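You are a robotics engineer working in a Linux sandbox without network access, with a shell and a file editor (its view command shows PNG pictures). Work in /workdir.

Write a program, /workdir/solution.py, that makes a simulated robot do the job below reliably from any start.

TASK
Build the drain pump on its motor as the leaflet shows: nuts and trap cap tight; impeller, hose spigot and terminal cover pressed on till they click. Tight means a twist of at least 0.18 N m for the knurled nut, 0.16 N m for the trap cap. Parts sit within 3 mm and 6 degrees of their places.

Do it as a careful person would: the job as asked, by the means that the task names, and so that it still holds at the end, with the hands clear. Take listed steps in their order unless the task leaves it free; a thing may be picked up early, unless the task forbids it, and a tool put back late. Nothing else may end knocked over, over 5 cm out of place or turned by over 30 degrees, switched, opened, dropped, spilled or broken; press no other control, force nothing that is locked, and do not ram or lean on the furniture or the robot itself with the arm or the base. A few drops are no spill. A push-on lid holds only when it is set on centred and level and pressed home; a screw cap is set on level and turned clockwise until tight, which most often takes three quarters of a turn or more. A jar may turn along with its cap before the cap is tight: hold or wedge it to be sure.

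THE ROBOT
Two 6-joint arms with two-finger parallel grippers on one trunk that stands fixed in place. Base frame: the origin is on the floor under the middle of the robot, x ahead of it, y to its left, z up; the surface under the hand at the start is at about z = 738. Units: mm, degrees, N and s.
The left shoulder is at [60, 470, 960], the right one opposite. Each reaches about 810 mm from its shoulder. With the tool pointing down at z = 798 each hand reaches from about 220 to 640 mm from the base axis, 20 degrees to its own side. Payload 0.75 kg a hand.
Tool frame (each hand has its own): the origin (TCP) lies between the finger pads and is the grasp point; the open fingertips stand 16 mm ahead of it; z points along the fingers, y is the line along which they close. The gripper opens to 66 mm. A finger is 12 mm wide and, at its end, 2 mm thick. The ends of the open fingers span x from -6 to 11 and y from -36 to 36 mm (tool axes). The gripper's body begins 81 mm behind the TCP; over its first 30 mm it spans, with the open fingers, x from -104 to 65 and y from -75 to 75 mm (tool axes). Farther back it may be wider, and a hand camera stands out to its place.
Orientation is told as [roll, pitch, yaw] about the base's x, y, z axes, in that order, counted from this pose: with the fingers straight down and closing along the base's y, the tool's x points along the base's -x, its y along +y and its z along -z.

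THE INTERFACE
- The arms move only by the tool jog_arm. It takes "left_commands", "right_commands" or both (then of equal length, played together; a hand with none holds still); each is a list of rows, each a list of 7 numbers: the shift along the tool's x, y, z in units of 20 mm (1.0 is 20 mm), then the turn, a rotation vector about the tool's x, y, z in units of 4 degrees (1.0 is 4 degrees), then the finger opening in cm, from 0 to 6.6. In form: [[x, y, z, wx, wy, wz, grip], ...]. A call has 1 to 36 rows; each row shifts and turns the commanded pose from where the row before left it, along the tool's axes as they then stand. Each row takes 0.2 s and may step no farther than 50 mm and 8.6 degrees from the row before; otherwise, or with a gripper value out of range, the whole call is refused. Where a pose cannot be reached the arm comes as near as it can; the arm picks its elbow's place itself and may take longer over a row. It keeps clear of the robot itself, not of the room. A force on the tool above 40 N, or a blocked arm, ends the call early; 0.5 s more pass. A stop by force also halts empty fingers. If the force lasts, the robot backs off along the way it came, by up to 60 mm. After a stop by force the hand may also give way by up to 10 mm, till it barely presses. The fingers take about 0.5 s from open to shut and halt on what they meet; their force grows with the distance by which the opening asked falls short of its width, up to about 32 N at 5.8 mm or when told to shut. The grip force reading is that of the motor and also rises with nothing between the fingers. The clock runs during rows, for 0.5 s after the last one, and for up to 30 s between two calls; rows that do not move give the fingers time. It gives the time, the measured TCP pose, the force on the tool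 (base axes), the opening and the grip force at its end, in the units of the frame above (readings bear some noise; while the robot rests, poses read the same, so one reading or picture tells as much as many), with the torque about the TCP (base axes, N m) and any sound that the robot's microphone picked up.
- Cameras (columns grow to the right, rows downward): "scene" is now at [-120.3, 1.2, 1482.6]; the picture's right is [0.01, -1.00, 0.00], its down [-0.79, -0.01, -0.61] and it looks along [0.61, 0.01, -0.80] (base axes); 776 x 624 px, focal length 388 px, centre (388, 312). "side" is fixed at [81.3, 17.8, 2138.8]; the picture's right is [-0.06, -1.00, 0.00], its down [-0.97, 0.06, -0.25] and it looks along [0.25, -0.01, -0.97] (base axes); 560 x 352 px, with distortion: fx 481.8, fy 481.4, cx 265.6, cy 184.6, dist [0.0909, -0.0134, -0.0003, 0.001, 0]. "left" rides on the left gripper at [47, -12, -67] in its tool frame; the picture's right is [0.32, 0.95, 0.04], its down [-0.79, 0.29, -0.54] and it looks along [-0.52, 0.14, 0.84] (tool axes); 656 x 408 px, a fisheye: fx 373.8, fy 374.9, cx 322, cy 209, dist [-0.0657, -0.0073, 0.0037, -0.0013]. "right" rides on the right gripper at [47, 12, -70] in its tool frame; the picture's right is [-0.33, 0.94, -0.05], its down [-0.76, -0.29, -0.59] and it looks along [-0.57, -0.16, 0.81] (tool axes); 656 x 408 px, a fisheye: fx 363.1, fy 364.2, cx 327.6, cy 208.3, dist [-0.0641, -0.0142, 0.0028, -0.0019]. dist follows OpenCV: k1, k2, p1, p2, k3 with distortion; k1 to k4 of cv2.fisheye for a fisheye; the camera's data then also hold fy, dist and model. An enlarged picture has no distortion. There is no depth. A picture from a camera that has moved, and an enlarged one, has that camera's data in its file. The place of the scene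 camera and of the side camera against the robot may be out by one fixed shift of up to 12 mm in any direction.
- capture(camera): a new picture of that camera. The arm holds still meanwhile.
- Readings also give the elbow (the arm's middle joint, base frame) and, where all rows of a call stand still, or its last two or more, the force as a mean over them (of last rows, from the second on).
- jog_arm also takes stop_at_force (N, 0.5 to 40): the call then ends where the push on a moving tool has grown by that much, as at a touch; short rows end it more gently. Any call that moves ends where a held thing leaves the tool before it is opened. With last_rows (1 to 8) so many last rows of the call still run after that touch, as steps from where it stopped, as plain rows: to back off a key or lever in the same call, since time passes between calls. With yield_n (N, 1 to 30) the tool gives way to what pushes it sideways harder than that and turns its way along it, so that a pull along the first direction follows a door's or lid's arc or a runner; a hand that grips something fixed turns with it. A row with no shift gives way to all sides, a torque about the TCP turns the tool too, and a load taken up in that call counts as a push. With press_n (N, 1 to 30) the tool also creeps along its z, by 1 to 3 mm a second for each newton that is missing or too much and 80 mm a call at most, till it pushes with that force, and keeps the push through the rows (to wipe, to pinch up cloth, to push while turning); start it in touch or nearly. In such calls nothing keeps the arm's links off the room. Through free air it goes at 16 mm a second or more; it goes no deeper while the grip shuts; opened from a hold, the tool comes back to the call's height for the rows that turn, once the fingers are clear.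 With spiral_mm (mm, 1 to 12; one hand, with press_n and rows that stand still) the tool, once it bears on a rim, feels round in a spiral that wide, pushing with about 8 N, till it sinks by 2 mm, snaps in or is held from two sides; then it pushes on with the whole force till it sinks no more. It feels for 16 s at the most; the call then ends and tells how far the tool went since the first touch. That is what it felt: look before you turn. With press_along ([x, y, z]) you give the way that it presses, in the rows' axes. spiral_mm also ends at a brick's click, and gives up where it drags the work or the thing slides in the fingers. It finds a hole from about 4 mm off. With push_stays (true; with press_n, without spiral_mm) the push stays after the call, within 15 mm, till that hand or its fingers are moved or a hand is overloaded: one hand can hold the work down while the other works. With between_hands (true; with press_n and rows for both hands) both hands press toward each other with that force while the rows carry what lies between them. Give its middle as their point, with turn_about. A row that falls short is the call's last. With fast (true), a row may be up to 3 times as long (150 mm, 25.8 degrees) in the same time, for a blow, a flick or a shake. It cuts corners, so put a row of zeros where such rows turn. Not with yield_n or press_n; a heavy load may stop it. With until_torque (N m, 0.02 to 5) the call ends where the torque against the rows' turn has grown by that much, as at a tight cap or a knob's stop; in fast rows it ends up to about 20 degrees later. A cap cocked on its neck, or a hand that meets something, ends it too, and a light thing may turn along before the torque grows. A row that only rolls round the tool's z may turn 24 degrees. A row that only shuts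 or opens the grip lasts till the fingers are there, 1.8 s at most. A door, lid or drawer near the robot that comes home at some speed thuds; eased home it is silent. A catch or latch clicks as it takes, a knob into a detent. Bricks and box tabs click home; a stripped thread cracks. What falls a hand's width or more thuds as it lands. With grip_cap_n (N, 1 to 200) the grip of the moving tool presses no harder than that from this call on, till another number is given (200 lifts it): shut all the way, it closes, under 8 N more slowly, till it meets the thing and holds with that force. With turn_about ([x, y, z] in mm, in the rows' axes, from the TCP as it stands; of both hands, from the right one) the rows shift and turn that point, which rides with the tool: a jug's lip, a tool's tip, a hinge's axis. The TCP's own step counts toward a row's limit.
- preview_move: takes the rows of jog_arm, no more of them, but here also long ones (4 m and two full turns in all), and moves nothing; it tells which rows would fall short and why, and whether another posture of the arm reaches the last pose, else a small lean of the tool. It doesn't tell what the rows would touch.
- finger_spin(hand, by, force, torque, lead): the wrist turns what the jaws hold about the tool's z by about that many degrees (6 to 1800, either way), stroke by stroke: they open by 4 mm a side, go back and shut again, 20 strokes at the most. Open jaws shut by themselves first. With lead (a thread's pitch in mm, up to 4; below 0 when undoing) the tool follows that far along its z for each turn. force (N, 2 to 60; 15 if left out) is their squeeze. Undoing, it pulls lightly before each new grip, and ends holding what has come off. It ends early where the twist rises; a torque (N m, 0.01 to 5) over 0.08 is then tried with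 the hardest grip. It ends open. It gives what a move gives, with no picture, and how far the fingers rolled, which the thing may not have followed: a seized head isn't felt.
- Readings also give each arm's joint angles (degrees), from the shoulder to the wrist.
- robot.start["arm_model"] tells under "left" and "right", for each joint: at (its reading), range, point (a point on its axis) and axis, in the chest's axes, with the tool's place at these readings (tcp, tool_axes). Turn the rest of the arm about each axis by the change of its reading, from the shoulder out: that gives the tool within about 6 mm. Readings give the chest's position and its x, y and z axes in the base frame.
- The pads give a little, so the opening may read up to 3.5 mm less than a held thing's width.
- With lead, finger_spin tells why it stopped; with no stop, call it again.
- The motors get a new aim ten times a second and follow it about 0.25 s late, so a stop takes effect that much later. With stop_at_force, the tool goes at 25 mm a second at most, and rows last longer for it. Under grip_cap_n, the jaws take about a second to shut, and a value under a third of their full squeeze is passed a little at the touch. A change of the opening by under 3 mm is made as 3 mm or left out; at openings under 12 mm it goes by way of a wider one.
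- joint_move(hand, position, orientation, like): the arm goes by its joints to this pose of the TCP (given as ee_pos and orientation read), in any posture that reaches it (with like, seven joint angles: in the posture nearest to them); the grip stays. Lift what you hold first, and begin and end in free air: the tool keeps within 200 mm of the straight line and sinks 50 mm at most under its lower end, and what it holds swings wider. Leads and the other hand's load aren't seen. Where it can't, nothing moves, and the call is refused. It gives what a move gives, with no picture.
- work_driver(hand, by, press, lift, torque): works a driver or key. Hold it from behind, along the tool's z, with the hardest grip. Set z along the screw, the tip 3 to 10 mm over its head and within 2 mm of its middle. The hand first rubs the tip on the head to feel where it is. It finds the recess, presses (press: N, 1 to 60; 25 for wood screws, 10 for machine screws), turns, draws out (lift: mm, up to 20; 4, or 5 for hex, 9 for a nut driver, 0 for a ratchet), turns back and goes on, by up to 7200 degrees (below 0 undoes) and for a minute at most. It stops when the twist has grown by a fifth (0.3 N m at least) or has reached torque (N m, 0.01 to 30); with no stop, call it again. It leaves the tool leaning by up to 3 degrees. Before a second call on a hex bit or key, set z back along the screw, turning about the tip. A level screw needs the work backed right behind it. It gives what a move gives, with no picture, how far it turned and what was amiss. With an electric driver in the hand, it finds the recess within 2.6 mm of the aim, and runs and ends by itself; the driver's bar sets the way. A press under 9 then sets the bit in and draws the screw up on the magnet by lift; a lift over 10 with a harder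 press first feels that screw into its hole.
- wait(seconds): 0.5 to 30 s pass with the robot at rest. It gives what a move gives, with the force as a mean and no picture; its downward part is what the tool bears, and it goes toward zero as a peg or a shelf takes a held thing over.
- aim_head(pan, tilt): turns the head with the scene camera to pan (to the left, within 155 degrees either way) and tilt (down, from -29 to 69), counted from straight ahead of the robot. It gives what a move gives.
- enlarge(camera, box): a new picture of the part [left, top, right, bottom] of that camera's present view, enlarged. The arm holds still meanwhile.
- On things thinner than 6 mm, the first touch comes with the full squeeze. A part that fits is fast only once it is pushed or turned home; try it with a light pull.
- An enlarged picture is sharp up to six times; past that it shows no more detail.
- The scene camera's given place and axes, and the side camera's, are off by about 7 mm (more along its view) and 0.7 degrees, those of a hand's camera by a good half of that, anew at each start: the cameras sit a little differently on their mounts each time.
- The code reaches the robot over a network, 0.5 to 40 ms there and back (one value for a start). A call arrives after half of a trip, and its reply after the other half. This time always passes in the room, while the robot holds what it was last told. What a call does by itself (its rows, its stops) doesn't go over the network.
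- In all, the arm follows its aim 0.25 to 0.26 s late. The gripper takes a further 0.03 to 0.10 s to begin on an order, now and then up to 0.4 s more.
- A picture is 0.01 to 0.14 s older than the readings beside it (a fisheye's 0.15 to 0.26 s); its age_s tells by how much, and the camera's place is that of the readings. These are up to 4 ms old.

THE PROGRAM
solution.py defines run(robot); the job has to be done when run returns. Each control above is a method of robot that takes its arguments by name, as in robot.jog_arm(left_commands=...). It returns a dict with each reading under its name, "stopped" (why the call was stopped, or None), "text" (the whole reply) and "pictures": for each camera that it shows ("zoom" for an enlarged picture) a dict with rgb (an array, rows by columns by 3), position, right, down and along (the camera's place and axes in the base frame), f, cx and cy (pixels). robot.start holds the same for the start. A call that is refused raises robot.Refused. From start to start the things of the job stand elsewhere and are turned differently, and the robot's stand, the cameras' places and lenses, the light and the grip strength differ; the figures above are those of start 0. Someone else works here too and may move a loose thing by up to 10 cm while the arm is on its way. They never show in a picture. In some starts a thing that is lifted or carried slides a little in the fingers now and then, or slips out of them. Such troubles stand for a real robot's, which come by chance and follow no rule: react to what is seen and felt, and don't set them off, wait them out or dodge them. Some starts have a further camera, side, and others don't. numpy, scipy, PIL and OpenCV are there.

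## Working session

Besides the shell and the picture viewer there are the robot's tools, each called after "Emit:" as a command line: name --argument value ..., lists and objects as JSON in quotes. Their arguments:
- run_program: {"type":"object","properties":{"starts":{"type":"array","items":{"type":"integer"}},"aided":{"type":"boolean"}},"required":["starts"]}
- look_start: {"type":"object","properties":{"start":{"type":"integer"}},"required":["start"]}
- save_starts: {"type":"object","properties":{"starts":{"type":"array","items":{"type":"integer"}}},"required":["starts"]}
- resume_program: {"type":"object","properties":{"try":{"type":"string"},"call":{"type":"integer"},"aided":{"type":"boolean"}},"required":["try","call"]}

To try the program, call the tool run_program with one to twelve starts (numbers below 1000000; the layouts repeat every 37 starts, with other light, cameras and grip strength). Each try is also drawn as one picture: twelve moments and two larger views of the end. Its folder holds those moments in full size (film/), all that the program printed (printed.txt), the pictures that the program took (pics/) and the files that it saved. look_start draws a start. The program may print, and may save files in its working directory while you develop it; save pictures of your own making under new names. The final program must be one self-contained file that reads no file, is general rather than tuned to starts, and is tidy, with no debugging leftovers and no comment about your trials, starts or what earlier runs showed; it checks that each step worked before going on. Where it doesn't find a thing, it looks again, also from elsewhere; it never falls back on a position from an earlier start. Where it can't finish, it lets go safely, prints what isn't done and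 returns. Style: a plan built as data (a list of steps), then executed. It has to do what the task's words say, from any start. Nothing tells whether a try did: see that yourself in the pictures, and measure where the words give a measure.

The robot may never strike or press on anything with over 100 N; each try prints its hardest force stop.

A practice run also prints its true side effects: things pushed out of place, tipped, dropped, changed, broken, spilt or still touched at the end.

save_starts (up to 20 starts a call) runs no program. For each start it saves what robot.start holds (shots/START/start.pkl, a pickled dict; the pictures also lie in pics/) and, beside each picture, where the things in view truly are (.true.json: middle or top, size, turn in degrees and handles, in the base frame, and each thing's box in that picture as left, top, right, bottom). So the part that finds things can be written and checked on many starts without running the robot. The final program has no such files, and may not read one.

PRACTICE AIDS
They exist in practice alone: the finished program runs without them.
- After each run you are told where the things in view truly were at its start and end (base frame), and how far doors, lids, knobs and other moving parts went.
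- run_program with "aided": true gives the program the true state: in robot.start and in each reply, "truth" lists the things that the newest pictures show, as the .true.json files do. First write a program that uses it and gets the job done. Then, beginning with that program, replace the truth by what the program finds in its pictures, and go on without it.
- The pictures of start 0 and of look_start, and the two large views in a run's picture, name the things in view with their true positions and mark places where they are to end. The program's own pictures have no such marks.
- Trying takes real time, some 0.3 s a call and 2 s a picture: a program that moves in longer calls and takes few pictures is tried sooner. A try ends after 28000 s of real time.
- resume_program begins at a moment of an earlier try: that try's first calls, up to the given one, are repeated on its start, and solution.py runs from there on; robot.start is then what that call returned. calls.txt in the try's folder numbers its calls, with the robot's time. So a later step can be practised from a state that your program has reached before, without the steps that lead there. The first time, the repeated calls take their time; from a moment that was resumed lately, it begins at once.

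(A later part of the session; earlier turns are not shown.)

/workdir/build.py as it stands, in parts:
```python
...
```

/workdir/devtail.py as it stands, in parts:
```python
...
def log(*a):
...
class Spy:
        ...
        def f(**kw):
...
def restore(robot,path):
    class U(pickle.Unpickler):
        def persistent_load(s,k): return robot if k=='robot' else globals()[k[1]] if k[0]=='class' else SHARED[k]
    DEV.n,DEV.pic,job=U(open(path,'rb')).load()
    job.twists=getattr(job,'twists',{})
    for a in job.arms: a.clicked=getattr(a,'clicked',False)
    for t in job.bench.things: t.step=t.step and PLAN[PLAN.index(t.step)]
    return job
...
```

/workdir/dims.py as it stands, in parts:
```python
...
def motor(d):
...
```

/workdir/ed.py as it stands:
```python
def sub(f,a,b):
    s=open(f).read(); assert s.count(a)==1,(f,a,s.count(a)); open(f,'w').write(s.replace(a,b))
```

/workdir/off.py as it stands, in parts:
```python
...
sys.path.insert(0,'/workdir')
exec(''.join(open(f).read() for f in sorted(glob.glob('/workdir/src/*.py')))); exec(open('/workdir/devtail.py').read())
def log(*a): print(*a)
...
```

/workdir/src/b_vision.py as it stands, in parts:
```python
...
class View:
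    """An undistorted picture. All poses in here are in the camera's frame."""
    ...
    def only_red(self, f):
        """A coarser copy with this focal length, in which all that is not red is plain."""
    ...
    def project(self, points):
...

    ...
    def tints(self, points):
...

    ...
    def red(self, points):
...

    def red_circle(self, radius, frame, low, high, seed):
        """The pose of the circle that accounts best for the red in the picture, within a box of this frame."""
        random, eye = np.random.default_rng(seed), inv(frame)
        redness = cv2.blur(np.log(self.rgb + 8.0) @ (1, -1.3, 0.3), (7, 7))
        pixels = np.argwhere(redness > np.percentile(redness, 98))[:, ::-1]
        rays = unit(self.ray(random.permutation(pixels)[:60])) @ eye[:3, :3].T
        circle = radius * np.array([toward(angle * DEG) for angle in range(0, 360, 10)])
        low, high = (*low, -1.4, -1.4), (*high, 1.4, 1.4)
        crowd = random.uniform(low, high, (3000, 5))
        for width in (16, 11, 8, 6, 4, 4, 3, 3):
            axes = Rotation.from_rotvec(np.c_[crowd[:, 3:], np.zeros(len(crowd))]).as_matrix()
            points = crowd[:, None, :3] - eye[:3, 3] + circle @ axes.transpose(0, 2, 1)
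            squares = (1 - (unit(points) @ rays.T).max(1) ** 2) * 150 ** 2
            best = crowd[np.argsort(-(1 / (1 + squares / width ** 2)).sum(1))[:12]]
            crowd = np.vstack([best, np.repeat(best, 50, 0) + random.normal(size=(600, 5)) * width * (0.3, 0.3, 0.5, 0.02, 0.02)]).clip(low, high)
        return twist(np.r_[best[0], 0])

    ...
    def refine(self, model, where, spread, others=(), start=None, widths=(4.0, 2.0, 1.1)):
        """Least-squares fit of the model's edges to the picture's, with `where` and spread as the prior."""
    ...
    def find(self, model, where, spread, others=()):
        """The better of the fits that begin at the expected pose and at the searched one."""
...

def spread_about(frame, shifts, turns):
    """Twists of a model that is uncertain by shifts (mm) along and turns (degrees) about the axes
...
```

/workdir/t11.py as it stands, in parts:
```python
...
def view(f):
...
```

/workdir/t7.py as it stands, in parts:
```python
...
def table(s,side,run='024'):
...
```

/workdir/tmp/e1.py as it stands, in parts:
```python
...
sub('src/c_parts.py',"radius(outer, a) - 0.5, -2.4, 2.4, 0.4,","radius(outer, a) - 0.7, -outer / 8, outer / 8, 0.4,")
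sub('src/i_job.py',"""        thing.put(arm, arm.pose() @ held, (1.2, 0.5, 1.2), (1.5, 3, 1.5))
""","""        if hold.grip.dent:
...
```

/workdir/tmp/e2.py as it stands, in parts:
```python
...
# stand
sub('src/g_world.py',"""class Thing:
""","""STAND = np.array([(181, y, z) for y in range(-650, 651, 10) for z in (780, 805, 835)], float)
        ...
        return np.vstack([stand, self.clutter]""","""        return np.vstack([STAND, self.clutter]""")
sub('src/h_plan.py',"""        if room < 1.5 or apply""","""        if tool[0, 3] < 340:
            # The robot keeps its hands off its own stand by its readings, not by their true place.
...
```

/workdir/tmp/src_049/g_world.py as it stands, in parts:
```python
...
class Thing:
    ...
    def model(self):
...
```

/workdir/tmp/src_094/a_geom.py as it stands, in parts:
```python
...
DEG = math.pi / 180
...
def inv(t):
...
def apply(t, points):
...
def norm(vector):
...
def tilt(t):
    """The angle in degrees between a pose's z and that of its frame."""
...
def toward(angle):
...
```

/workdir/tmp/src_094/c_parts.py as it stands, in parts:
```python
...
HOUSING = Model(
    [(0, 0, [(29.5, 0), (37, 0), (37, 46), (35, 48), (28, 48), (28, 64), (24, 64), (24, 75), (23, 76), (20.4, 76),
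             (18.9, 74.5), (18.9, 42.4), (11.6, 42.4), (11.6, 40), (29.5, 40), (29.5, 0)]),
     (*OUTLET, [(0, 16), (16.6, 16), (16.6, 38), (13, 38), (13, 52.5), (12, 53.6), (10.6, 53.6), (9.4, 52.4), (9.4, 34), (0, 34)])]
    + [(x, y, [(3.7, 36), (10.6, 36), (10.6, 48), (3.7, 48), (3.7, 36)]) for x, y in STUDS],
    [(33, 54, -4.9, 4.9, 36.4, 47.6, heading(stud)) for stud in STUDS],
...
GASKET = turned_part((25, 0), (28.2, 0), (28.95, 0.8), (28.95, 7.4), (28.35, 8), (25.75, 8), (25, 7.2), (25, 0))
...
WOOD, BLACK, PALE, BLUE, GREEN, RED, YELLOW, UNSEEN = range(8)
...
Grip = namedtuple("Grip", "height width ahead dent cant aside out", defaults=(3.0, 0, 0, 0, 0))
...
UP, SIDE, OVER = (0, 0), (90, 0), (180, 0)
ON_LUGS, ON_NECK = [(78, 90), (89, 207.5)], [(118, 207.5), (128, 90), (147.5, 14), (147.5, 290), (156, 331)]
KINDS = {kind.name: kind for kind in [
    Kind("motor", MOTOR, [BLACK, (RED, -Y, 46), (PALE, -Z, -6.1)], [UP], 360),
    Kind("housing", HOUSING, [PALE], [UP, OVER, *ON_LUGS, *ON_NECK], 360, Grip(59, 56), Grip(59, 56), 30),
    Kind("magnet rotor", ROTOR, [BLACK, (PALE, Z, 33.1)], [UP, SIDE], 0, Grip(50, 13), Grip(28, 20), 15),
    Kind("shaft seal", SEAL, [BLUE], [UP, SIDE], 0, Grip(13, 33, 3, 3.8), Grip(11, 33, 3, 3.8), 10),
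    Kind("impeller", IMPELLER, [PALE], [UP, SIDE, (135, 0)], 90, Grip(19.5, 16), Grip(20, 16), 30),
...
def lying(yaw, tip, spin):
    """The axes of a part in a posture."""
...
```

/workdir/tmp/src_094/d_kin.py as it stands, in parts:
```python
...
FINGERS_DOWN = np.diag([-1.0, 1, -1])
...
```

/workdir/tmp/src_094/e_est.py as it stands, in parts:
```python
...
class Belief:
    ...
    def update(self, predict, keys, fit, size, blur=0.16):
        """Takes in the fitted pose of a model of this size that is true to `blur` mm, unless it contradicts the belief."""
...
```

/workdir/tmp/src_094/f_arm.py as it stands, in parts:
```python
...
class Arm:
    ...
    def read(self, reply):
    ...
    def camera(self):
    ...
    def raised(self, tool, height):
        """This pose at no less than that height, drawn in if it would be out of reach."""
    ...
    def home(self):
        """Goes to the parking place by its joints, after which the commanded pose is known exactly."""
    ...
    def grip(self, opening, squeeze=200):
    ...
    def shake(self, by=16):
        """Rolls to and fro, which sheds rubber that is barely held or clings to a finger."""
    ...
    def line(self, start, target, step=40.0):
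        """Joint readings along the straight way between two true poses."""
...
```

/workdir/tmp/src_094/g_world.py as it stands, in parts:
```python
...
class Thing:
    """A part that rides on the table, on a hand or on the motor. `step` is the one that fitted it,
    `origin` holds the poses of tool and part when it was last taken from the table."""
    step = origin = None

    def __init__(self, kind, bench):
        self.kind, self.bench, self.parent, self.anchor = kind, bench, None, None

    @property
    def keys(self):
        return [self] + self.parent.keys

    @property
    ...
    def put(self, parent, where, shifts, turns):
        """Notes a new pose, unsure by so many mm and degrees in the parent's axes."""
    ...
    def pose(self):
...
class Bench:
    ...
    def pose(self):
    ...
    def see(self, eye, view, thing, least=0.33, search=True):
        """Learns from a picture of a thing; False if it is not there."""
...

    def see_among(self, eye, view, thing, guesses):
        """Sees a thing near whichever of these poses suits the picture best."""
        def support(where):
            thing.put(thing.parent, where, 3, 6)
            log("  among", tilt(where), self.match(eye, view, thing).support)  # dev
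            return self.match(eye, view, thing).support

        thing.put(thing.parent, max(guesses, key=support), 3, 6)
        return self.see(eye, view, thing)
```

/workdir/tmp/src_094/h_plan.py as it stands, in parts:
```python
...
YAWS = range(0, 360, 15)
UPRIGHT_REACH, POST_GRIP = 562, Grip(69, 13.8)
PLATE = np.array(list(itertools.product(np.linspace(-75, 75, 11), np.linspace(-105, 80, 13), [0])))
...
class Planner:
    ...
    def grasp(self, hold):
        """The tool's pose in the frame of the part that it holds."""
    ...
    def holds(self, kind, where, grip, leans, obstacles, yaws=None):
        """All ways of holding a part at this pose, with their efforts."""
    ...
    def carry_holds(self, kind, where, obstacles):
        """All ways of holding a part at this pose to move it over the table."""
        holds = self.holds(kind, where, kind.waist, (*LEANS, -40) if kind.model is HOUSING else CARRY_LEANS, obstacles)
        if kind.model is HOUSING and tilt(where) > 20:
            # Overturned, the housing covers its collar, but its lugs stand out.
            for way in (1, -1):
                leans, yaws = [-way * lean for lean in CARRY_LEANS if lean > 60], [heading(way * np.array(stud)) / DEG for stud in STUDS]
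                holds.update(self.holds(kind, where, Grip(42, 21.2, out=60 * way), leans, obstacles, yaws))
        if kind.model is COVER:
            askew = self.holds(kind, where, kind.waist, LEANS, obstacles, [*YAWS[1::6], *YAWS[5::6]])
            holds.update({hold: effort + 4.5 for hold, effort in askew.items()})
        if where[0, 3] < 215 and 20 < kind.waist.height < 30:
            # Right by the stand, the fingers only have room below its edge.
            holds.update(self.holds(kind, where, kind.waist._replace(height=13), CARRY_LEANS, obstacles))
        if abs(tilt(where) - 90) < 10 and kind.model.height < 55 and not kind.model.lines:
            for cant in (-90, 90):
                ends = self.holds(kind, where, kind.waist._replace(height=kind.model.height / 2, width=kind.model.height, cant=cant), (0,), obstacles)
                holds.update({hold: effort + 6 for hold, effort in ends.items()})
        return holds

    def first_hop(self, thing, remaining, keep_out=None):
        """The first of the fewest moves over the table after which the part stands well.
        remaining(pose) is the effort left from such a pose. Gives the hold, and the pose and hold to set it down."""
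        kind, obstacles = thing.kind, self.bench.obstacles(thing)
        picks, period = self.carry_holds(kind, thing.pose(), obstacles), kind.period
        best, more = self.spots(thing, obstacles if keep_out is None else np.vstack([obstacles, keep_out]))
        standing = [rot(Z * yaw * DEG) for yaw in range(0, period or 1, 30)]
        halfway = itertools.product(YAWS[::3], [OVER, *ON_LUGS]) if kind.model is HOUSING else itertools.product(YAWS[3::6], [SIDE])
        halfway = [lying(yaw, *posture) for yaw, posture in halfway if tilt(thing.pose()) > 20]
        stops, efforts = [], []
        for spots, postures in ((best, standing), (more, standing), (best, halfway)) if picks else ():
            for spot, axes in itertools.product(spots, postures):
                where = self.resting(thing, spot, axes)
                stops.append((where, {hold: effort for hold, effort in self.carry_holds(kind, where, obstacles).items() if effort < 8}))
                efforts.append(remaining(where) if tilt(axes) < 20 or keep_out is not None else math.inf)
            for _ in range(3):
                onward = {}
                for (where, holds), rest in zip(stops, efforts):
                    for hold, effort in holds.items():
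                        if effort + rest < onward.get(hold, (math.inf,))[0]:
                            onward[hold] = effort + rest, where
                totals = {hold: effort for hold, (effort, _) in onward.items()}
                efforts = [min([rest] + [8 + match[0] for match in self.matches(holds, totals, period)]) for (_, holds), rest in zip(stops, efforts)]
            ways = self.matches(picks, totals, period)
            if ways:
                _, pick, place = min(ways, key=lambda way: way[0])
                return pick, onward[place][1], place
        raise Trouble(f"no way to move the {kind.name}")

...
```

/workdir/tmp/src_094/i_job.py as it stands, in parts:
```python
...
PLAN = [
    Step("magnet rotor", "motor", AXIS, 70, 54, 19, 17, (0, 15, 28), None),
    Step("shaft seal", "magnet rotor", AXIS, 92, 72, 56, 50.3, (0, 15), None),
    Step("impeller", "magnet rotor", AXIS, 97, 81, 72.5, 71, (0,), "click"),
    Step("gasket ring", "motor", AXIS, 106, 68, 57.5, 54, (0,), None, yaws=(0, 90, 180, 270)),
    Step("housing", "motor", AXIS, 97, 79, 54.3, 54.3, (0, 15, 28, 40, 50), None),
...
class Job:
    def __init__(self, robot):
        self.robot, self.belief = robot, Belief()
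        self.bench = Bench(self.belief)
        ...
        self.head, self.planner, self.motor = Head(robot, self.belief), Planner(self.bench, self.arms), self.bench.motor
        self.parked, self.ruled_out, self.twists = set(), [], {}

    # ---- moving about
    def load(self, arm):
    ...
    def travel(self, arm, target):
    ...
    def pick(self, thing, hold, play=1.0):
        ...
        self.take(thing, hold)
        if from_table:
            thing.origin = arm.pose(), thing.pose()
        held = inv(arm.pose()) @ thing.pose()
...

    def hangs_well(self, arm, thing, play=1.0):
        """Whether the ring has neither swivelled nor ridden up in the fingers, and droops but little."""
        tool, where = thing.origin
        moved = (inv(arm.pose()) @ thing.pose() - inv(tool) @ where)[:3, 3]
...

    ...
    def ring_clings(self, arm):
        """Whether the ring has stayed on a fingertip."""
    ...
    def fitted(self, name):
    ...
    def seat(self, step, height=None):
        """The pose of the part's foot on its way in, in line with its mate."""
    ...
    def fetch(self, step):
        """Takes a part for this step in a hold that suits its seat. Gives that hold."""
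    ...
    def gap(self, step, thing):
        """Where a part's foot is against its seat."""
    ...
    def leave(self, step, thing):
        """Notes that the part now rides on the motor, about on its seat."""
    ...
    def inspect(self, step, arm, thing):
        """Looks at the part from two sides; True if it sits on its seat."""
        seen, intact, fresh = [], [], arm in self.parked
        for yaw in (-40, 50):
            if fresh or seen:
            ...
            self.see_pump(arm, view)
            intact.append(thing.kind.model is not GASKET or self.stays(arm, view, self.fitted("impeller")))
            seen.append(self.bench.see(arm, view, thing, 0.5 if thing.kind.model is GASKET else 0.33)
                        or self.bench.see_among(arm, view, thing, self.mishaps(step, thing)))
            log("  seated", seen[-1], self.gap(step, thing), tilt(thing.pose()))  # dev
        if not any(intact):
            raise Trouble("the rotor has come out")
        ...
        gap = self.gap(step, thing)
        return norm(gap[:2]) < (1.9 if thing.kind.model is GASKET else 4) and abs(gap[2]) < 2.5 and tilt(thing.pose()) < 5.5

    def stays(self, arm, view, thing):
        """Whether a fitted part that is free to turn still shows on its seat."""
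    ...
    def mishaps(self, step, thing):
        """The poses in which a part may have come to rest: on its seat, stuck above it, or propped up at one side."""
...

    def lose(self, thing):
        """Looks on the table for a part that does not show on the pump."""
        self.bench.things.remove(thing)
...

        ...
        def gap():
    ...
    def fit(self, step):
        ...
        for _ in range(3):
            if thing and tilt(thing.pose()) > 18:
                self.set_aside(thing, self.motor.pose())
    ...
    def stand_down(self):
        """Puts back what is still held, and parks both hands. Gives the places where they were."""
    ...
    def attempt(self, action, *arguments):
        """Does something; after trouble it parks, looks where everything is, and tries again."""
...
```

View /workdir/tmp/g.png

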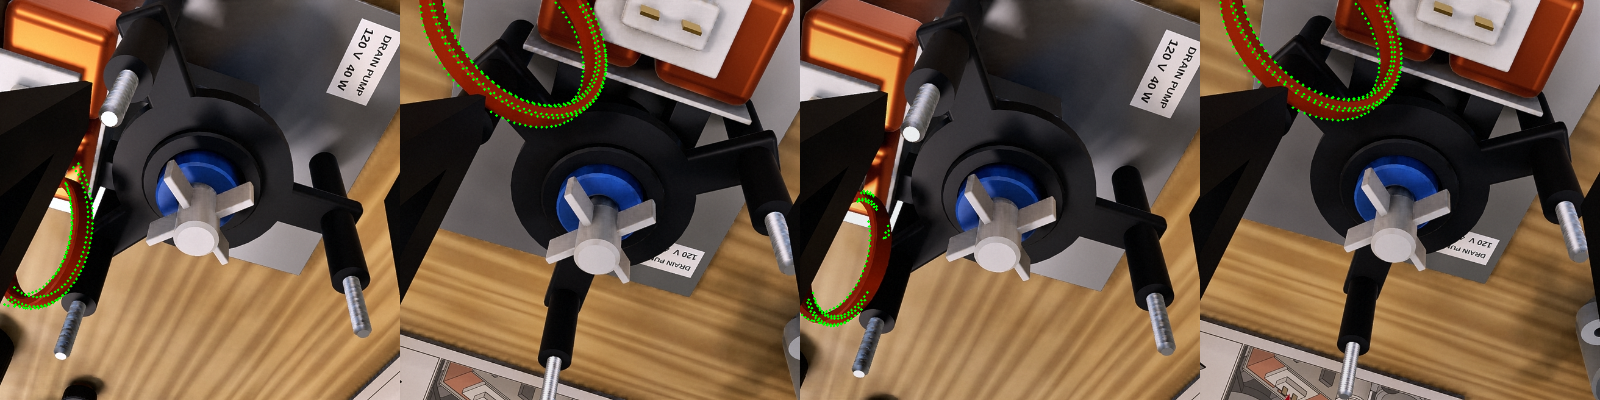

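```bash
cd /workdir && grep -h -c "" /dev/null; grep -l -E "take .*, -?90, " runs/*/log.txt | head; grep -h -E "take .*, -?90, " runs/*/log.txt | head -5; ls -d tmp/src*; grep -n "abs(abs(lean)" tmp/src*/h_plan.py; sed -n 55,125p src/c_parts.py
```

```text
0
tmp/src_040
tmp/src_049
tmp/src_050
tmp/src_057
tmp/src_064
tmp/src_067
tmp/src_073
tmp/src_083
tmp/src_087
tmp/src_094
tmp/src_040/h_plan.py:47:        leans = [lean for lean in leans if abs(abs(lean) - tilt(where)) < 60]
tmp/src_049/h_plan.py:49:        leans = [lean for lean in leans if abs(abs(lean) - tilt(where)) < 60]
tmp/src_050/h_plan.py:49:        leans = [lean for lean in leans if abs(abs(lean) - tilt(where)) < 60]
tmp/src_057/h_plan.py:50:        leans = [lean for lean in leans if abs(abs(lean) - tilt(where)) < 60]
tmp/src_064/h_plan.py:50:        leans = [lean for lean in leans if abs(abs(lean) - tilt(where)) < 60]
tmp/src_067/h_plan.py:50:        leans = [lean for lean in leans if abs(abs(lean) - tilt(where)) < 60]
tmp/src_073/h_plan.py:51:        leans = [lean for lean in leans if abs(abs(lean) - tilt(where)) < 60]
tmp/src_083/h_plan.py:51:        leans = [lean for lean in leans if abs(abs(lean) - tilt(where)) < 60]
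tmp/src_087/h_plan.py:52:        leans = [lean for lean in leans if abs(abs(lean) - tilt(where)) < 60]
tmp/src_094/h_plan.py:52:        leans = [lean for lean in leans if abs(abs(lean) - tilt(where)) < 60]
BLOCK = Model([(0, 0, [(11, 20.02), (11, 3)])], [(-30, 30, -30, 30, 0, 20, 0)])

WOOD, BLACK, PALE, BLUE, GREEN, RED, YELLOW, UNSEEN = range(8)
# A grip is across the part's axis, which crosses the pads `ahead` of the tool's z. Rubber is held by a `dent`
# of so many mm. A cant of 90 degrees takes the part by its ends. A ring is taken by its wall, `aside` of its axis
# along the line of closing; a lug is taken `out` from the axis, across that line.
Grip = namedtuple("Grip", "height width ahead dent cant aside out", defaults=(3.0, 0, 0, 0, 0))
# paint: a colour, then (colour, normal, offset) for what lies beyond a plane;
# postures: (tilt, spin) in degrees in which it can lie, the usual one first;
# period: the turn in degrees after which it fits again, 0 for any turn;
# pinch: the grip to fit the part with; waist: the grip to carry it with; squeeze in N
Kind = namedtuple("Kind", "name model paint postures period pinch waist squeeze", defaults=(None, None, 200))
UP, SIDE, OVER = (0, 0), (90, 0), (180, 0)
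ON_LUGS, ON_NECK = [(78, 90), (89, 207.5)], [(118, 207.5), (128, 90), (147.5, 14), (147.5, 290), (156, 331)]
KINDS = {kind.name: kind for kind in [
    Kind("motor", MOTOR, [BLACK, (RED, -Y, 46), (PALE, -Z, -6.1)], [UP], 360),
    Kind("housing", HOUSING, [PALE], [UP, OVER, *ON_LUGS, *ON_NECK], 360, Grip(59, 56), Grip(59, 56), 30),
    Kind("magnet rotor", ROTOR, [BLACK, (PALE, Z, 33.1)], [UP, SIDE], 0, Grip(50, 13), Grip(28, 20), 15),
    Kind("shaft seal", SEAL, [BLUE], [UP, SIDE], 0, Grip(13, 33, 3, 3.8), Grip(11, 33, 3, 3.8), 10),
    Kind("impeller", IMPELLER, [PALE], [UP, SIDE, (135, 0)], 90, Grip(19.5, 16), Grip(20, 16), 30),
    Kind("gasket ring", GASKET, [RED], [UP], 0, Grip(7, 4, 3, 1.8, 14, 27), Grip(7, 4, 3, 1.8, 0, 27)),
    Kind("knurled nut", NUT, [BLACK], [UP, SIDE, OVER], 0, Grip(12.5, 25, 0), Grip(12.5, 25), 30),
    Kind("check valve", VALVE, [RED, (BLACK, Z, 20)], [UP, SIDE, OVER], 0, Grip(22, 18), Grip(16, 18), 12),
    Kind("hose spigot", SPIGOT, [PALE], [SIDE, UP, OVER], 0, Grip(40, 22), Grip(21, 33), 30),
    Kind("coin strainer", STRAINER, [GREEN], [UP, SIDE, OVER], 0, Grip(36, 37), Grip(28, 37), 12),
    Kind("trap cap", CAP, [BLACK], [UP, SIDE, OVER], 0, Grip(16, 56, 0), Grip(16, 56), 25),
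    Kind("terminal cover", COVER, [YELLOW], [UP, SIDE, (90, 90), OVER], 180, Grip(14, 22), Grip(12, 22), 25),
    Kind("rotor block", BLOCK, [WOOD], [UP, SIDE, OVER], 90),
]}


def lying(yaw, tip, spin):
    """The axes of a part in a posture."""
    return rot(Z * yaw * DEG) @ rot(Y * tip * DEG) @ rot(Z * spin * DEG)


def colours_of(kind):
    return kind.paint[:1] + [colour for colour, *_ in kind.paint[1:]]


# ---------------------------------------------------------------- the hand, in the tool's frame

# rail, hand camera, body with the spare camera mount, wrist: (x0, x1, half width, z0, z1)
HAND_BOXES = [(-30, 24, 77, -110, -79), (20, 64, 26, -92, -67), (-118, 24, 29, -150, -98), (-42, 42, 42, -240, -150)]
HAND_CORNERS = np.array([(x, y, z1) for x0, x1, half, _, z1 in HAND_BOXES for x in (x0, x1) for y in (-half, half)])
PINCH = 10.0 * Z


def finger_edges(width):
    """The edges of both fingers that stand out in a hand camera's picture, in the tool's frame."""
    edges = [((-1.27, -0.07, 16), (-15.71, 3.96, -24)), ((8.61, 3.52, 14), (14.25, 15.76, -14)), ((8.21, -0.07, 16), (-1.27, -0.07, 16))]
    return Model(lines=[[(x, side * (width / 2 + y), z) for x, y, z in edge] for edge in edges for side in (-1, 1)])


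def leeway(tool):
    """A shift across the line of closing that keeps the hand off the robot's stand on its way up from this pose."""
    way = np.cross(tool[:3, 1], Z)
    return way * way[0] * np.clip(222 - apply(tool, PINCH)[0], 0, 30)


def hand_room(points, opening):
    """How near a hand comes to any of these points of its tool frame; negative where it meets them."""
    x, y, z = points[:, 0], np.abs(points[:, 1]), points[:, 2]
    back = np.clip(16 - z, 0, 75)
    solids = [(x - 8.5 - 0.25 * back, -1.5 - 0.4 * back - x, y - opening / 2 - np.minimum(2.5 + 0.44 * back, 30), z - 16, -81 - z)]
    solids += [(x0 - x, x - x1, y - half, z0 - z, z - z1) for x0, x1, half, z0, z1 in HAND_BOXES]
    room = 200.0
    for gaps in solids:
        gaps = np.array(gaps)
        room = (np.linalg.norm(np.maximum(gaps, 0), axis=0) + np.minimum(gaps.max(0), 0)).min(initial=room)
    return room
```

```bash
cd /workdir && grep -n "origin" src/*.py && python - <<'E'
from ed import sub
sub('src/h_plan.py','''        if abs(tilt(where) - 90) < 10 and kind.model.height < 55 and not kind.model.lines:
            for cant in (-90, 90):
                ends = self.holds(kind, where, kind.waist._replace(height=kind.model.height / 2, width=kind.model.height, cant=cant), (0,), obstacles)
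                holds.update({hold: effort + 6 for hold, effort in ends.items()})
        return holds
''','''        if kind.model is GASKET and tilt(where) > 50:
            return self.holds(kind, where, FACE_GRIP, (0,), obstacles) or holds
        return holds
''')
sub('src/h_plan.py','UPRIGHT_REACH, POST_GRIP = 562, Grip(69, 13.8)','UPRIGHT_REACH, POST_GRIP, FACE_GRIP = 562, Grip(69, 13.8), Grip(4, 8, 3, 3, 80, 27)')
sub('src/h_plan.py','abs(abs(lean) - tilt(where)) < 60','abs(abs(lean) + grip.cant - tilt(where)) < 60')
sub('src/h_plan.py','''        halfway = itertools.product(YAWS[::3], [OVER, *ON_LUGS]) if kind.model is HOUSING else itertools.product(YAWS[3::6], [SIDE])
        halfway = [lying(yaw, *posture) for yaw, posture in halfway if tilt(thing.pose()) > 20]
''','''        # The ring is set down aslant, and then falls flat.
        halfway = {HOUSING: (YAWS[::3], [OVER, *ON_LUGS]), GASKET: (YAWS[::3], [(55, 0)])}.get(kind.model, (YAWS[3::6], [SIDE]))
        halfway = [lying(yaw, *posture) for yaw, posture in itertools.product(*halfway) if tilt(thing.pose()) > 20]
''')
sub('src/c_parts.py','''# of so many mm. A cant of 90 degrees takes the part by its ends. A ring is taken by its wall, `aside` of its axis
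# along the line of closing; a lug is taken `out` from the axis, across that line.''','''# of so many mm. A ring is taken by its wall, `aside` of its axis, with the hand leaning outward by `cant` degrees;
# a lug is taken `out` from the axis, across the line of closing.''')
sub('src/c_parts.py','GASKET, [RED], [UP], 0,','GASKET, [RED], [UP, SIDE], 0,')
sub('src/g_world.py','''    """A part that rides on the table, on a hand or on the motor. `step` is the one that fitted it,
    `origin` holds the poses of tool and part when it was last taken from the table."""
    step = origin = None
''','''    """A part that rides on the table, on a hand or on the motor. `step` is the one that fitted it."""
    step = None
''')
sub('src/g_world.py','def see_among(self, eye, view, thing, guesses):','def see_among(self, eye, view, thing, guesses, least=0.33):')
sub('src/g_world.py','''        return self.see(eye, view, thing)''','''        return self.see(eye, view, thing, least)''')
sub('src/i_job.py','''        self.parked, self.ruled_out, self.twists = set(), [], {}
''','''        # origins: the poses of tool and part when each kind of part was last taken from the table
        self.parked, self.ruled_out, self.origins, self.twists = set(), [], {}, {}
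''')
sub('src/i_job.py','thing.origin = arm.pose(), thing.pose()','self.origins[thing.kind.name] = arm.pose(), thing.pose()')
s=open('src/i_job.py').read().replace('= thing.origin','= self.origins[thing.kind.name]'); open('src/i_job.py','w').write(s)
sub('src/i_job.py','''        seen, intact, fresh = [], [], arm in self.parked
''','''        seen, intact, fresh, ring = [], [], arm in self.parked, thing.kind.model is GASKET
''')
sub('src/i_job.py','''            intact.append(thing.kind.model is not GASKET or self.stays(arm, view, self.fitted("impeller")))
            seen.append(self.bench.see(arm, view, thing, 0.5 if thing.kind.model is GASKET else 0.33)
                        or self.bench.see_among(arm, view, thing, self.mishaps(step, thing)))
            log("  seated", seen[-1], self.gap(step, thing), tilt(thing.pose()))  # dev
''','''            intact.append(not ring or self.stays(arm, view, self.fitted("impeller")))
            seen.append(self.bench.see(arm, view, thing, 0.5 if ring else 0.33)
                        or self.bench.see_among(arm, view, thing, self.mishaps(step, thing) + (self.stray_rings(arm, view) if ring and fresh else [])))
            log("  seated", seen[-1], self.gap(step, thing), tilt(thing.pose()))  # dev
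            if ring and not any(seen) and not fresh and self.ring_clings(arm):
                break
''')
sub('src/i_job.py','''(1.9 if thing.kind.model is GASKET else 4)''','''(1.9 if ring else 4)''')
sub('src/i_job.py','''    def lose(self, thing):
''','''    def stray_rings(self, arm, view):
        """Poses anywhere on the motor in which the ring would lie on the red in this picture."""
        frame = inv(arm.camera()) @ self.motor.pose()
        circle = 27 * self.bench.scale * np.array([toward(angle * DEG) for angle in range(0, 360, 10)])
        found = [view.over_red(circle, frame, (-95, -115, 10), (95, 95, 110), seed) for seed in range(8)]
        log("  strays", [(where[:3, 3].round(), round(tilt(where)), round(view.red(apply(frame @ where, circle)), 2)) for where in found])  # dev
        return [self.motor.pose() @ where @ pose(-4 * Z) for where in found if view.red(apply(frame @ where, circle)) > 0.8]

    def lose(self, thing):
''')
sub('src/i_job.py','if thing and tilt(thing.pose()) > 18:','if thing and (tilt(thing.pose()) > 18 or norm(self.gap(step, thing)[:2]) > 14):')
sub('src/b_vision.py','''    def red_circle(self, radius, frame, low, high, seed):
        """The pose of the circle that accounts best for the red in the picture, within a box of this frame."""
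''','''    def over_red(self, circle, frame, low, high, seed):
        """The pose, within a box of this frame, in which a circle covers most of the picture's deepest red."""
''')
sub('src/b_vision.py','''        circle = radius * np.array([toward(angle * DEG) for angle in range(0, 360, 10)])
''','')
sub('src/g_world.py','def see_among(self, eye, view, thing, guesses, least=0.33):','def see_among(self, eye, view, thing, guesses):')
sub('src/g_world.py','''        return self.see(eye, view, thing, least)''','''        return self.see(eye, view, thing)''')
sub('devtail.py',"    job.twists=getattr(job,'twists',{})\n","    job.twists=getattr(job,'twists',{}); job.origins=getattr(job,'origins',{})\n")
E
cat > t35.py <<'E'
exec(open('off.py').read())
import pickle,time
circle = 27*np.array([toward(angle * DEG) for angle in range(0, 360, 10)])
for paint in (0,1):
  for n in sys.argv[2:]:
    d=pickle.load(open(f'runs/{sys.argv[1]}/gd/{n}.pkl','rb'))
    rgb=cv2.imdecode(d['png'],1); T=d['told']
    mk=lambda rgb: View(dict(rgb=rgb,f=d['f'],cx=d['centre'][0]+.5,cy=d['centre'][1]+.5,right=T[:3,0],down=T[:3,1],along=T[:3,2],position=T[:3,3]))
    others=[(KINDS[k].model,t) for k,t in d['others']]; M=dict(d['others'])['motor']
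    if paint:
        c=apply(M,(45,-57,66)); cv2.circle(rgb,tuple(mk(rgb).project(c).astype(int)),int(36*d['f']/c[2]),(60,60,60),-1)
    v=mk(rgb); v.free=cv2.imdecode(d['free'],0); out=[]
    for seed in range(8):
        g0=v.over_red(circle,M,(-95,-115,10),(95,95,110),seed); g=g0@pose(-4*Z); w=M@g
        vv=v.only_red(3*norm(w[:3,3])) if v.f>4*norm(w[:3,3]) else v
        r=vv.find(GASKET,w,1.3*spread_about(pose(),3,6),others); r=vv.refine(GASKET,r.pose,spread_about(pose(4*Z),2,1.5),others,widths=(2,1.1))
        rr,gg,bb=v.tints(apply(M@g0,circle))
        out.append('%.2f/%.2f/%.2f(%d)'%(v.red(apply(M@g0,circle)),np.median(rr-1.3*gg+.3*bb),r.support,norm((inv(M)@r.pose)[:3,3]-(45,-56,65))))
    print(paint,n,*out)
E
python t35.py 094_start100 0410 0414 0518 0522
```

```text
src/b_vision.py:261:    axes, origin = frame[:3, :3].T, frame[:3, 3]
src/b_vision.py:263:    columns += [np.r_[np.cross(origin, axis), axis] * size * DEG for axis, size in zip(axes, np.broadcast_to(turns, 3)) if size]
src/g_world.py:12:    `origin` holds the poses of tool and part when it was last taken from the table."""
src/g_world.py:13:    step = origin = None
src/i_job.py:208:            thing.origin = arm.pose(), thing.pose()
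src/i_job.py:228:        tool, where = thing.origin
src/i_job.py:235:        tool, where = thing.origin
src/i_job.py:754:                tool, where = thing.origin
0 0410 0.94/1.07/0.42(43) 1.00/1.09/0.40(71) 1.00/1.12/0.35(7) 1.00/1.13/0.45(66) 1.00/1.12/0.76(3) 1.00/1.15/0.38(7) 1.00/1.15/0.38(7) 0.95/1.05/0.31(36)
0 0414 1.00/1.13/0.55(6) 1.00/1.07/0.46(14) 1.00/1.11/0.49(3) 0.91/1.09/0.46(5) 1.00/1.10/0.49(3) 1.00/1.09/0.73(3) 0.96/1.09/0.43(8) 0.96/1.07/0.46(8)
0 0518 1.00/1.09/0.47(65) 0.50/0.51/0.33(73) 0.95/1.18/0.34(8) 0.95/1.13/0.40(73) 0.94/1.12/0.56(53) 1.00/1.06/0.69(17) 1.00/1.17/0.45(5) 0.95/1.12/0.40(8)
0 0522 1.00/1.12/0.46(10) 1.00/1.10/0.72(3) 0.88/1.09/0.30(35) 1.00/1.09/0.49(3) 0.89/1.11/0.71(3) 1.00/1.07/0.71(3) 0.86/1.09/0.30(35) 1.00/1.10/0.45(8)
1 0410 0.67/0.71/0.14(84) 0.62/0.68/0.15(70) 0.62/0.64/0.24(64) 0.56/0.69/0.41(85) 0.65/0.63/0.23(76) 0.57/0.64/0.21(68) 0.79/0.66/0.24(86) 0.57/0.63/0.13(70)
1 0414 0.44/0.33/0.41(80) 0.65/0.74/0.32(73) 0.50/0.60/0.01(90) 0.47/0.08/0.00(83) 0.55/0.74/0.00(73) 0.45/0.15/0.05(77) 0.68/0.77/0.22(63) 0.65/0.74/0.26(70)
1 0518 0.61/0.73/0.17(86) 0.64/0.67/0.30(66) 0.63/0.65/0.26(67) 0.62/0.65/0.28(81) 0.70/0.65/0.26(78) 0.64/0.73/0.27(82) 0.64/0.72/0.30(78) 0.65/0.69/0.28(66)
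1 0522 0.57/0.71/0.15(73) 0.70/0.75/0.26(70) 0.68/0.79/0.26(58) 0.65/0.78/0.00(84) 0.39/0.09/0.13(84) 0.68/0.73/0.00(77) 0.70/0.77/0.23(63) 0.75/0.77/0.36(74)
```

```bash
cd /workdir && python - <<'E'
from ed import sub
sub('src/i_job.py','circle)) > 0.8]','circle)) > 0.85]')
sub('src/i_job.py','for seed in range(8)','for seed in range(12)')
E
cat > exp32.py <<'E'
def experiment(robot):
    k=int(os.getcwd().split('start')[-1])
    job=restore(robot,'/workdir/runs/094_start%d/cp/3.pkl'%k); b=job.bench; K=KINDS['gasket ring']; step=PLAN[3]
    ring=[t for t in b.things if t.kind is K][0]
    if k==100:
        for a in job.arms: a.read(robot.start); a.home(); job.parked.add(a)
        job.origins[K.name]=(pose((390,444,b.top+18),FINGERS_DOWN),pose((390,420,b.top)))
        ring.put(job.motor,job.seat(step),2,2); b.fallen.append(K)
    else:
        hold=job.fetch(step); arm=hold.arm; ring=job.load(arm)
        at={95:(0,60,122),98:(20,-70,100),99:(-45,-45,125),111:(-55,20,125),112:(30,35,125),113:(15,-15,125)}[k]
        job.travel(arm,arm.raised(job.motor.pose()@pose(np.array(at)*b.scale)@job.planner.grasp(hold),0))
        arm.grip(14); arm.shake(); job.leave(step,ring); job.stand_down()
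    job.attempt(job.fit,step); job.stand_down()
E
python build.py all devtail.py exp32.py "run=guarded(spied(experiment))"; sed -n 398,408p runs/094_start100/calls.txt | cut -c1-100; grep "CHECKPOINT 3" runs/094*/log.txt
```

```text
import ok 2348 lines
398 582.6 s enlarge
399 582.7 s enlarge
400 584.5 s joint_move
401 586.9 s jog_arm
402 587.8 s jog_arm
403 588.9 s wait
404 588.9 s enlarge
405 591.6 s jog_arm
406 592.4 s joint_move
407 595.9 s jog_arm
408 596.8 s jog_arm
runs/094_start100/log.txt:146 218 CHECKPOINT 3 call 146
runs/094_start111/log.txt:271 410 CHECKPOINT 3 call 271
runs/094_start112/log.txt:252 385 CHECKPOINT 3 call 252
runs/094_start113/log.txt:225 322 CHECKPOINT 3 call 225
runs/094_start95/log.txt:223 338 CHECKPOINT 3 call 223
runs/094_start98/log.txt:201 315 CHECKPOINT 3 call 201
runs/094_start99/log.txt:236 344 CHECKPOINT 3 call 236
```

Emit:
resume_program --try "094_start100" --call 400 --aided true

```text
start 100: the program ran to its end; ended at 764 s after 112 calls; force stops 0; side effects: none; picture: runs/095_start100/film.png
truly, at the start (base frame, mm): pump motor middle [409.0, 135.0, 800.0], turned -86.0 degrees; magnet rotor middle [347.0, 314.0, 775.0], turned -79.0 degrees; shaft seal middle [499.0, 7.0, 752.0]; gasket ring middle [238.0, 444.0, 749.0]; pump housing middle [486.0, 325.0, 781.0], turned 31.0 degrees; check valve middle [253.0, -6.0, 757.0], turned 163.0 degrees; coin strainer middle [391.0, -159.0, 764.0], turned -171.0 degrees; impeller middle [423.0, 4.0, 755.0], turned 72.0 degrees; knurled nut middle [257.0, -311.0, 753.0], turned -102.0 degrees; knurled nut middle [258.0, 104.0, 753.0], turned -147.0 degrees; knurled nut middle [410.0, -102.0, 753.0], turned 49.0 degrees; hose spigot middle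 [402.0, 550.0, 761.0], turned 12.0 degrees; trap cap middle [330.0, -80.0, 759.0], turned 15.0 degrees; terminal cover middle [476.0, -126.0, 755.0], turned 56.0 degrees; rotor block middle [259.0, 312.0, 755.0], turned -74.0 degrees; leaflet middle [685.0, 50.0, 870.0], turned -92.0 degrees
truly, at the end (base frame, mm): pump motor middle [409.0, 135.0, 800.0], turned -86.0 degrees; magnet rotor middle [421.0, 137.0, 791.0], turned -121.0 degrees; shaft seal middle [420.0, 135.0, 800.0]; gasket ring middle [420.0, 136.0, 800.0]; pump housing middle [486.0, 325.0, 781.0], turned 31.0 degrees; check valve middle [253.0, -6.0, 757.0], turned 163.0 degrees; coin strainer middle [391.0, -159.0, 764.0], turned -171.0 degrees; impeller middle [421.0, 137.0, 822.0], turned 49.0 degrees; knurled nut middle [257.0, -311.0, 753.0], turned -102.0 degrees; knurled nut middle [258.0, 104.0, 753.0], turned -147.0 degrees; knurled nut middle [410.0, -102.0, 753.0], turned 49.0 degrees; hose spigot middle [402.0, 550.0, 761.0], turned 12.0 degrees; trap cap middle [330.0, -80.0, 759.0], turned 15.0 degrees; terminal cover middle [476.0, -126.0, 755.0], turned 56.0 degrees; rotor block middle [259.0, 312.0, 755.0], turned -74.0 degrees
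Trouble: no way to move the gasket ring.
```

```bash
cd /workdir && grep -v -E "among|settle|  at |motor ok|impeller ok" runs/095_start100/log.txt | tr -s ' ' | cut -c1-200 | head -70
```

```text
153 592 see 30 gasket ring NO 0.0 424 [0. 0. 0. 0. 0. 0.] range 0.0 Thing 209
153 592 strays [(array([-14., -43., 108.]), 82, np.float64(0.95)), (array([-10., -44., 105.]), 83, np.float64(1.0)), (array([ 46., -52., 59.]), 74, np.float64(1.0)), (array([ -8., -45., 101.]), 83, np
153 592 see 30 gasket ring ok 0.76 337 [ 0.2 -3.3 1.7 -8.9 -0.6 -0. ] range 0.71 Thing 231
153 592 seated True [ 43.77 -52.41 8.31] 62.02
157 606 see 31 gasket ring ok 0.57 541 [ 0.6 1.3 0.3 3.1 -0.3 -1.3] range -0.44 Thing 202
157 606 seated True [ 43.65 -51.89 8.72] 63.45
157 606 hop gasket ring [365.85 90.47 804.11] [309.28 -12. 764.25] [-0.82 0. 0.57] (0, 255, Grip(height=4, width=8, ahead=3, dent=3, cant=80, aside=27, out=0))
157 606 take gasket ring right 0 120 (4, 8, 3, 3, 80, 27, 0)
163 624 see 32 gasket ring ok 0.72 499 [ 3. 2.1 1.8 0.6 3.6 -0.1] range -2.77 Thing 149
167 630 width 5.8 7.62 5.6
171 636 taken 0 0.88
174 639 see 33 gasket ring ok 0.76 300 [-2.8 0.2 0. 0.3 1.3 0. ] range -0.67 Arm 123
174 639 held [ 4.96 0.5 36.69] [ -1.25 56.34 -10.37]
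180 648 TROUBLE no way to move the gasket ring
181 648 MOVED gasket ring [324.0, -13.0, 749.0] tilt None by 25.53
194 664 see 34 housing ok 0.69 556 [ 0.2 0.1 -0.5 0.2 0.4 0. ] range 0.06 Bench 1052
194 664 see 34 rotor block ok 0.82 136 [ 0.8 -1.3 -2.2 -0.2 -0.8 0.4] range 0.29 Bench 928
194 664 see 34 gasket ring ok 0.76 250 [-0.5 -1.4 -8. -2.6 1. -1.1] range 0.79 Bench 874
194 664 see 34 trap cap ok 0.84 138 [-0.2 0.2 1.4 0.2 -1.4 -0. ] range -0.17 Bench 908
194 664 see 34 terminal cover ok 0.58 81 [ 0.1 0.2 0.2 0.4 -0.6 -0. ] range -0.03 Bench 1000
194 664 yellow 0.91
194 664 see 34 coin strainer ok 0.77 125 [ 2.7 -0.5 -4.2 1.3 0.6 0. ] range 0.56 Bench 952
194 664 see 34 hose spigot ok 0.65 114 [-0.8 0.4 0.2 0.4 1.1 -0. ] range -0.04 Bench 1113
194 664 see 34 knurled nut ok 0.79 72 [-0.7 0.1 1.8 1. -0.2 -0. ] range -0.22 Bench 875
194 664 see 34 knurled nut ok 0.8 66 [-0.1 0.1 0.9 0. -1.5 0. ] range -0.1 Bench 957
194 664 see 34 knurled nut ok 0.78 69 [-0.8 0.6 1.9 -0.6 -0.1 0. ] range -0.24 Bench 927
194 664 see 34 check valve ok 0.77 56 [ 0.5 0.1 -0.8 0.2 -0.5 -0. ] range 0.1 Bench 865
199 673 see 35 gasket ring NO 0.27 314 [-2.2 -4.8 -4.1 1.2 2.6 -1.3] range -0.53 Bench 233
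199 673 see 35 trap cap ok 0.77 161 [ 0.4 -0.3 1.5 -0.3 0.2 0. ] range -0.58 Bench 257
199 673 see 35 knurled nut ok 0.77 75 [-1.3 0.6 3.1 -0.1 -0.8 0. ] range -1.26 Bench 284
199 673 see 35 check valve ok 0.78 66 [-0.5 0.5 -3.1 0.3 0.1 -0. ] range 1.29 Bench 259
199 673 see 35 gasket ring ok 0.78 307 [-0.3 0.3 0.7 1.3 -0.1 0. ] range -0.29 Bench 256
199 673 found gasket ring 1.74 [319.4 -13.23 745.76] 0.0
199 673 take gasket ring left 0 300 (7, 4, 3, 1.8, 0, 27, 0)
205 687 see 36 gasket ring ok 0.84 453 [ 0. 0.1 1. -1.2 0.5 0. ] range -0.71 Bench 144
210 694 down [-1.7 0.12 -2.04]
211 696 width 2.2 3.81 0.8
215 700 see 37 gasket ring ok 0.75 331 [ 4.5 2.6 -5.6 4.7 -11.5 -0.1] range 5.96 Arm 112
215 700 held [ 2.94 -23.22 22.42] [ 10.7 -4.54 -56.1 ]
215 700 hangs [-3.2 2.93 3.27]
219 707 take gasket ring left 0 0 (7, 4, 3, 1.8, 0, 27, 0)
223 712 see 38 gasket ring ok 0.76 446 [ 3.3 -0.7 2.4 -1.6 2.4 0. ] range -0.6 Bench 144
227 717 down [-0.07 -0.16 -0.02]
228 718 width 2.2 3.81 3.8
232 722 see 39 gasket ring ok 0.77 346 [-0.6 1.7 -4.2 5.1 -4.9 -0.1] range 2.88 Arm 112
232 722 held [ 4.32 -24.02 20.61] [ 4.8 -5.4 -56.84]
232 722 hangs [0.89 0.6 3.26]
236 729 see 40 gasket ring ok 0.64 459 [ 1. 0.1 -1.9 -0.2 -2.9 0. ] range 1.86 Arm 114
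236 729 held [ 3.68 -23.85 21.3 ] [ 7.08 -5.3 -56.61]
236 729 hangs [0.24 0.77 3.95]
239 732 see 41 gasket ring ok 0.63 462 [ 0.3 -0. -1.1 -0.3 -0.2 -0.3] range 1.03 Arm 115
239 732 held [ 3.57 -23.81 21.66] [ 7.27 -5.16 -56.6 ]
243 740 lowered [-0.23 0.05 5.93] -0.58
249 747 see 42 gasket ring ok 0.73 526 [-0.7 0.4 0.9 -0.3 0.2 0. ] range -0.75 Thing 158
249 747 seated True [-0.18 -0.41 0.14] 0.29
253 752 see 43 gasket ring ok 0.68 443 [-2. -0.2 3. -0.3 1.6 -0. ] range -1.71 Thing 208
253 752 seated True [-0.29 -0.56 0.47] 0.9
253 752 TRUTH gasket ring [-0.2 -0.9 -0.2] tilt None yaw None motor [409.0, 135.0] -86.0
```

Emit:
resume_program --try "094_start95" --call 223 --aided true

```text
start 95: the program ran to its end; ended at 1711 s after 888 calls; force stops 0; side effects: none; picture: runs/096_start95/film.png
truly, at the start (base frame, mm): pump motor middle [469.0, -118.0, 790.0], turned 178.0 degrees; magnet rotor middle [462.0, 161.0, 764.0], turned -154.0 degrees; shaft seal middle [345.0, -294.0, 738.0]; gasket ring middle [407.0, 392.0, 734.0]; pump housing middle [586.0, 137.0, 770.0], turned -121.0 degrees; check valve middle [517.0, -414.0, 744.0], turned 135.0 degrees; coin strainer middle [528.0, -308.0, 751.0], turned -153.0 degrees; impeller middle [384.0, -458.0, 742.0], turned 135.0 degrees; knurled nut middle [351.0, 204.0, 739.0], turned 18.0 degrees; knurled nut middle [424.0, 262.0, 739.0], turned 161.0 degrees; knurled nut middle [419.0, -258.0, 739.0], turned 160.0 degrees; hose spigot middle [614.0, -107.0, 748.0], turned -127.0 degrees; trap cap middle [439.0, -329.0, 746.0], turned -172.0 degrees; terminal cover middle [303.0, -379.0, 741.0], turned 136.0 degrees; rotor block middle [371.0, 114.0, 741.0], turned -64.0 degrees
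truly, at the end (base frame, mm): pump motor middle [436.0, -148.0, 790.0], turned -175.0 degrees; magnet rotor middle [437.0, -160.0, 780.0], turned -174.0 degrees; shaft seal middle [438.0, -159.0, 790.0]; gasket ring middle [442.0, -221.0, 764.0]; pump housing middle [586.0, 137.0, 770.0], turned -121.0 degrees; check valve middle [517.0, -414.0, 744.0], turned 135.0 degrees; coin strainer middle [528.0, -308.0, 751.0], turned -153.0 degrees; impeller middle [437.0, -160.0, 814.0], turned -123.0 degrees; knurled nut middle [351.0, 204.0, 739.0], turned 18.0 degrees; knurled nut middle [424.0, 262.0, 739.0], turned 161.0 degrees; knurled nut middle [334.0, 14.0, 739.0], turned -138.0 degrees; hose spigot middle [614.0, -107.0, 748.0], turned -127.0 degrees; trap cap middle [439.0, -329.0, 746.0], turned -172.0 degrees; terminal cover middle [303.0, -379.0, 741.0], turned 136.0 degrees
Trouble: the gasket ring is not in the hand as it was.
Trouble: the gasket ring does not show on its seat.
Trouble: the gasket ring does not show on its seat.
Trouble: the gasket ring does not show on its seat.
Trouble: the gasket ring does not show on its seat.
Trouble: the gasket ring does not show on its seat.
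Trouble: the gasket ring does not show on its seat.
EXC Trouble('too many attempts have failed')
```

Emit:
resume_program --try "094_start98" --call 201 --aided true

```text
start 98: the program ran to its end; ended at 1539 s after 782 calls; force stops 0; side effects: none; picture: runs/097_start98/film.png
truly, at the start (base frame, mm): pump motor middle [391.0, -98.0, 792.0], turned -67.0 degrees; magnet rotor middle [380.0, 143.0, 768.0], turned -71.0 degrees; shaft seal middle [491.0, -369.0, 744.0]; gasket ring middle [626.0, 241.0, 741.0]; pump housing middle [514.0, 95.0, 773.0], turned 166.0 degrees; check valve middle [341.0, -263.0, 750.0], turned 114.0 degrees; coin strainer middle [645.0, -164.0, 756.0], turned -173.0 degrees; impeller middle [592.0, -150.0, 748.0], turned 146.0 degrees; knurled nut middle [465.0, -413.0, 745.0], turned 43.0 degrees; knurled nut middle [591.0, -403.0, 745.0], turned 99.0 degrees; knurled nut middle [384.0, 306.0, 745.0], turned 115.0 degrees; hose spigot middle [552.0, -291.0, 753.0], turned -25.0 degrees; trap cap middle [280.0, 260.0, 751.0], turned -53.0 degrees; terminal cover middle [336.0, -376.0, 747.0], turned 166.0 degrees; rotor block middle [342.0, 87.0, 766.0], turned -121.0 degrees
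truly, at the end (base frame, mm): pump motor middle [376.0, -117.0, 792.0], turned -72.0 degrees; magnet rotor middle [387.0, -113.0, 783.0], turned -10.0 degrees; shaft seal middle [389.0, -114.0, 792.0]; gasket ring middle [332.0, -158.0, 786.0]; pump housing middle [514.0, 95.0, 773.0], turned 166.0 degrees; check valve middle [341.0, -263.0, 750.0], turned 114.0 degrees; coin strainer middle [645.0, -164.0, 756.0], turned -173.0 degrees; impeller middle [387.0, -113.0, 815.0], turned -27.0 degrees; knurled nut middle [465.0, -413.0, 745.0], turned 43.0 degrees; knurled nut middle [591.0, -403.0, 745.0], turned 99.0 degrees; knurled nut middle [384.0, 306.0, 745.0], turned 115.0 degrees; hose spigot middle [552.0, -291.0, 753.0], turned -25.0 degrees; trap cap middle [280.0, 260.0, 751.0], turned -53.0 degrees; terminal cover middle [336.0, -376.0, 747.0], turned 166.0 degrees
Trouble: the gasket ring is not where it was.
Trouble: the gasket ring does not show on its seat.
Trouble: the gasket ring does not show on its seat.
Trouble: the gasket ring does not show on its seat.
Trouble: the gasket ring does not show on its seat.
Trouble: the gasket ring does not show on its seat.
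Trouble: the gasket ring does not show on its seat.
EXC Trouble('too many attempts have failed')
```

Emit:
resume_program --try "094_start113" --call 225 --aided true

```text
start 113: the simulator could not run this start; take another
```

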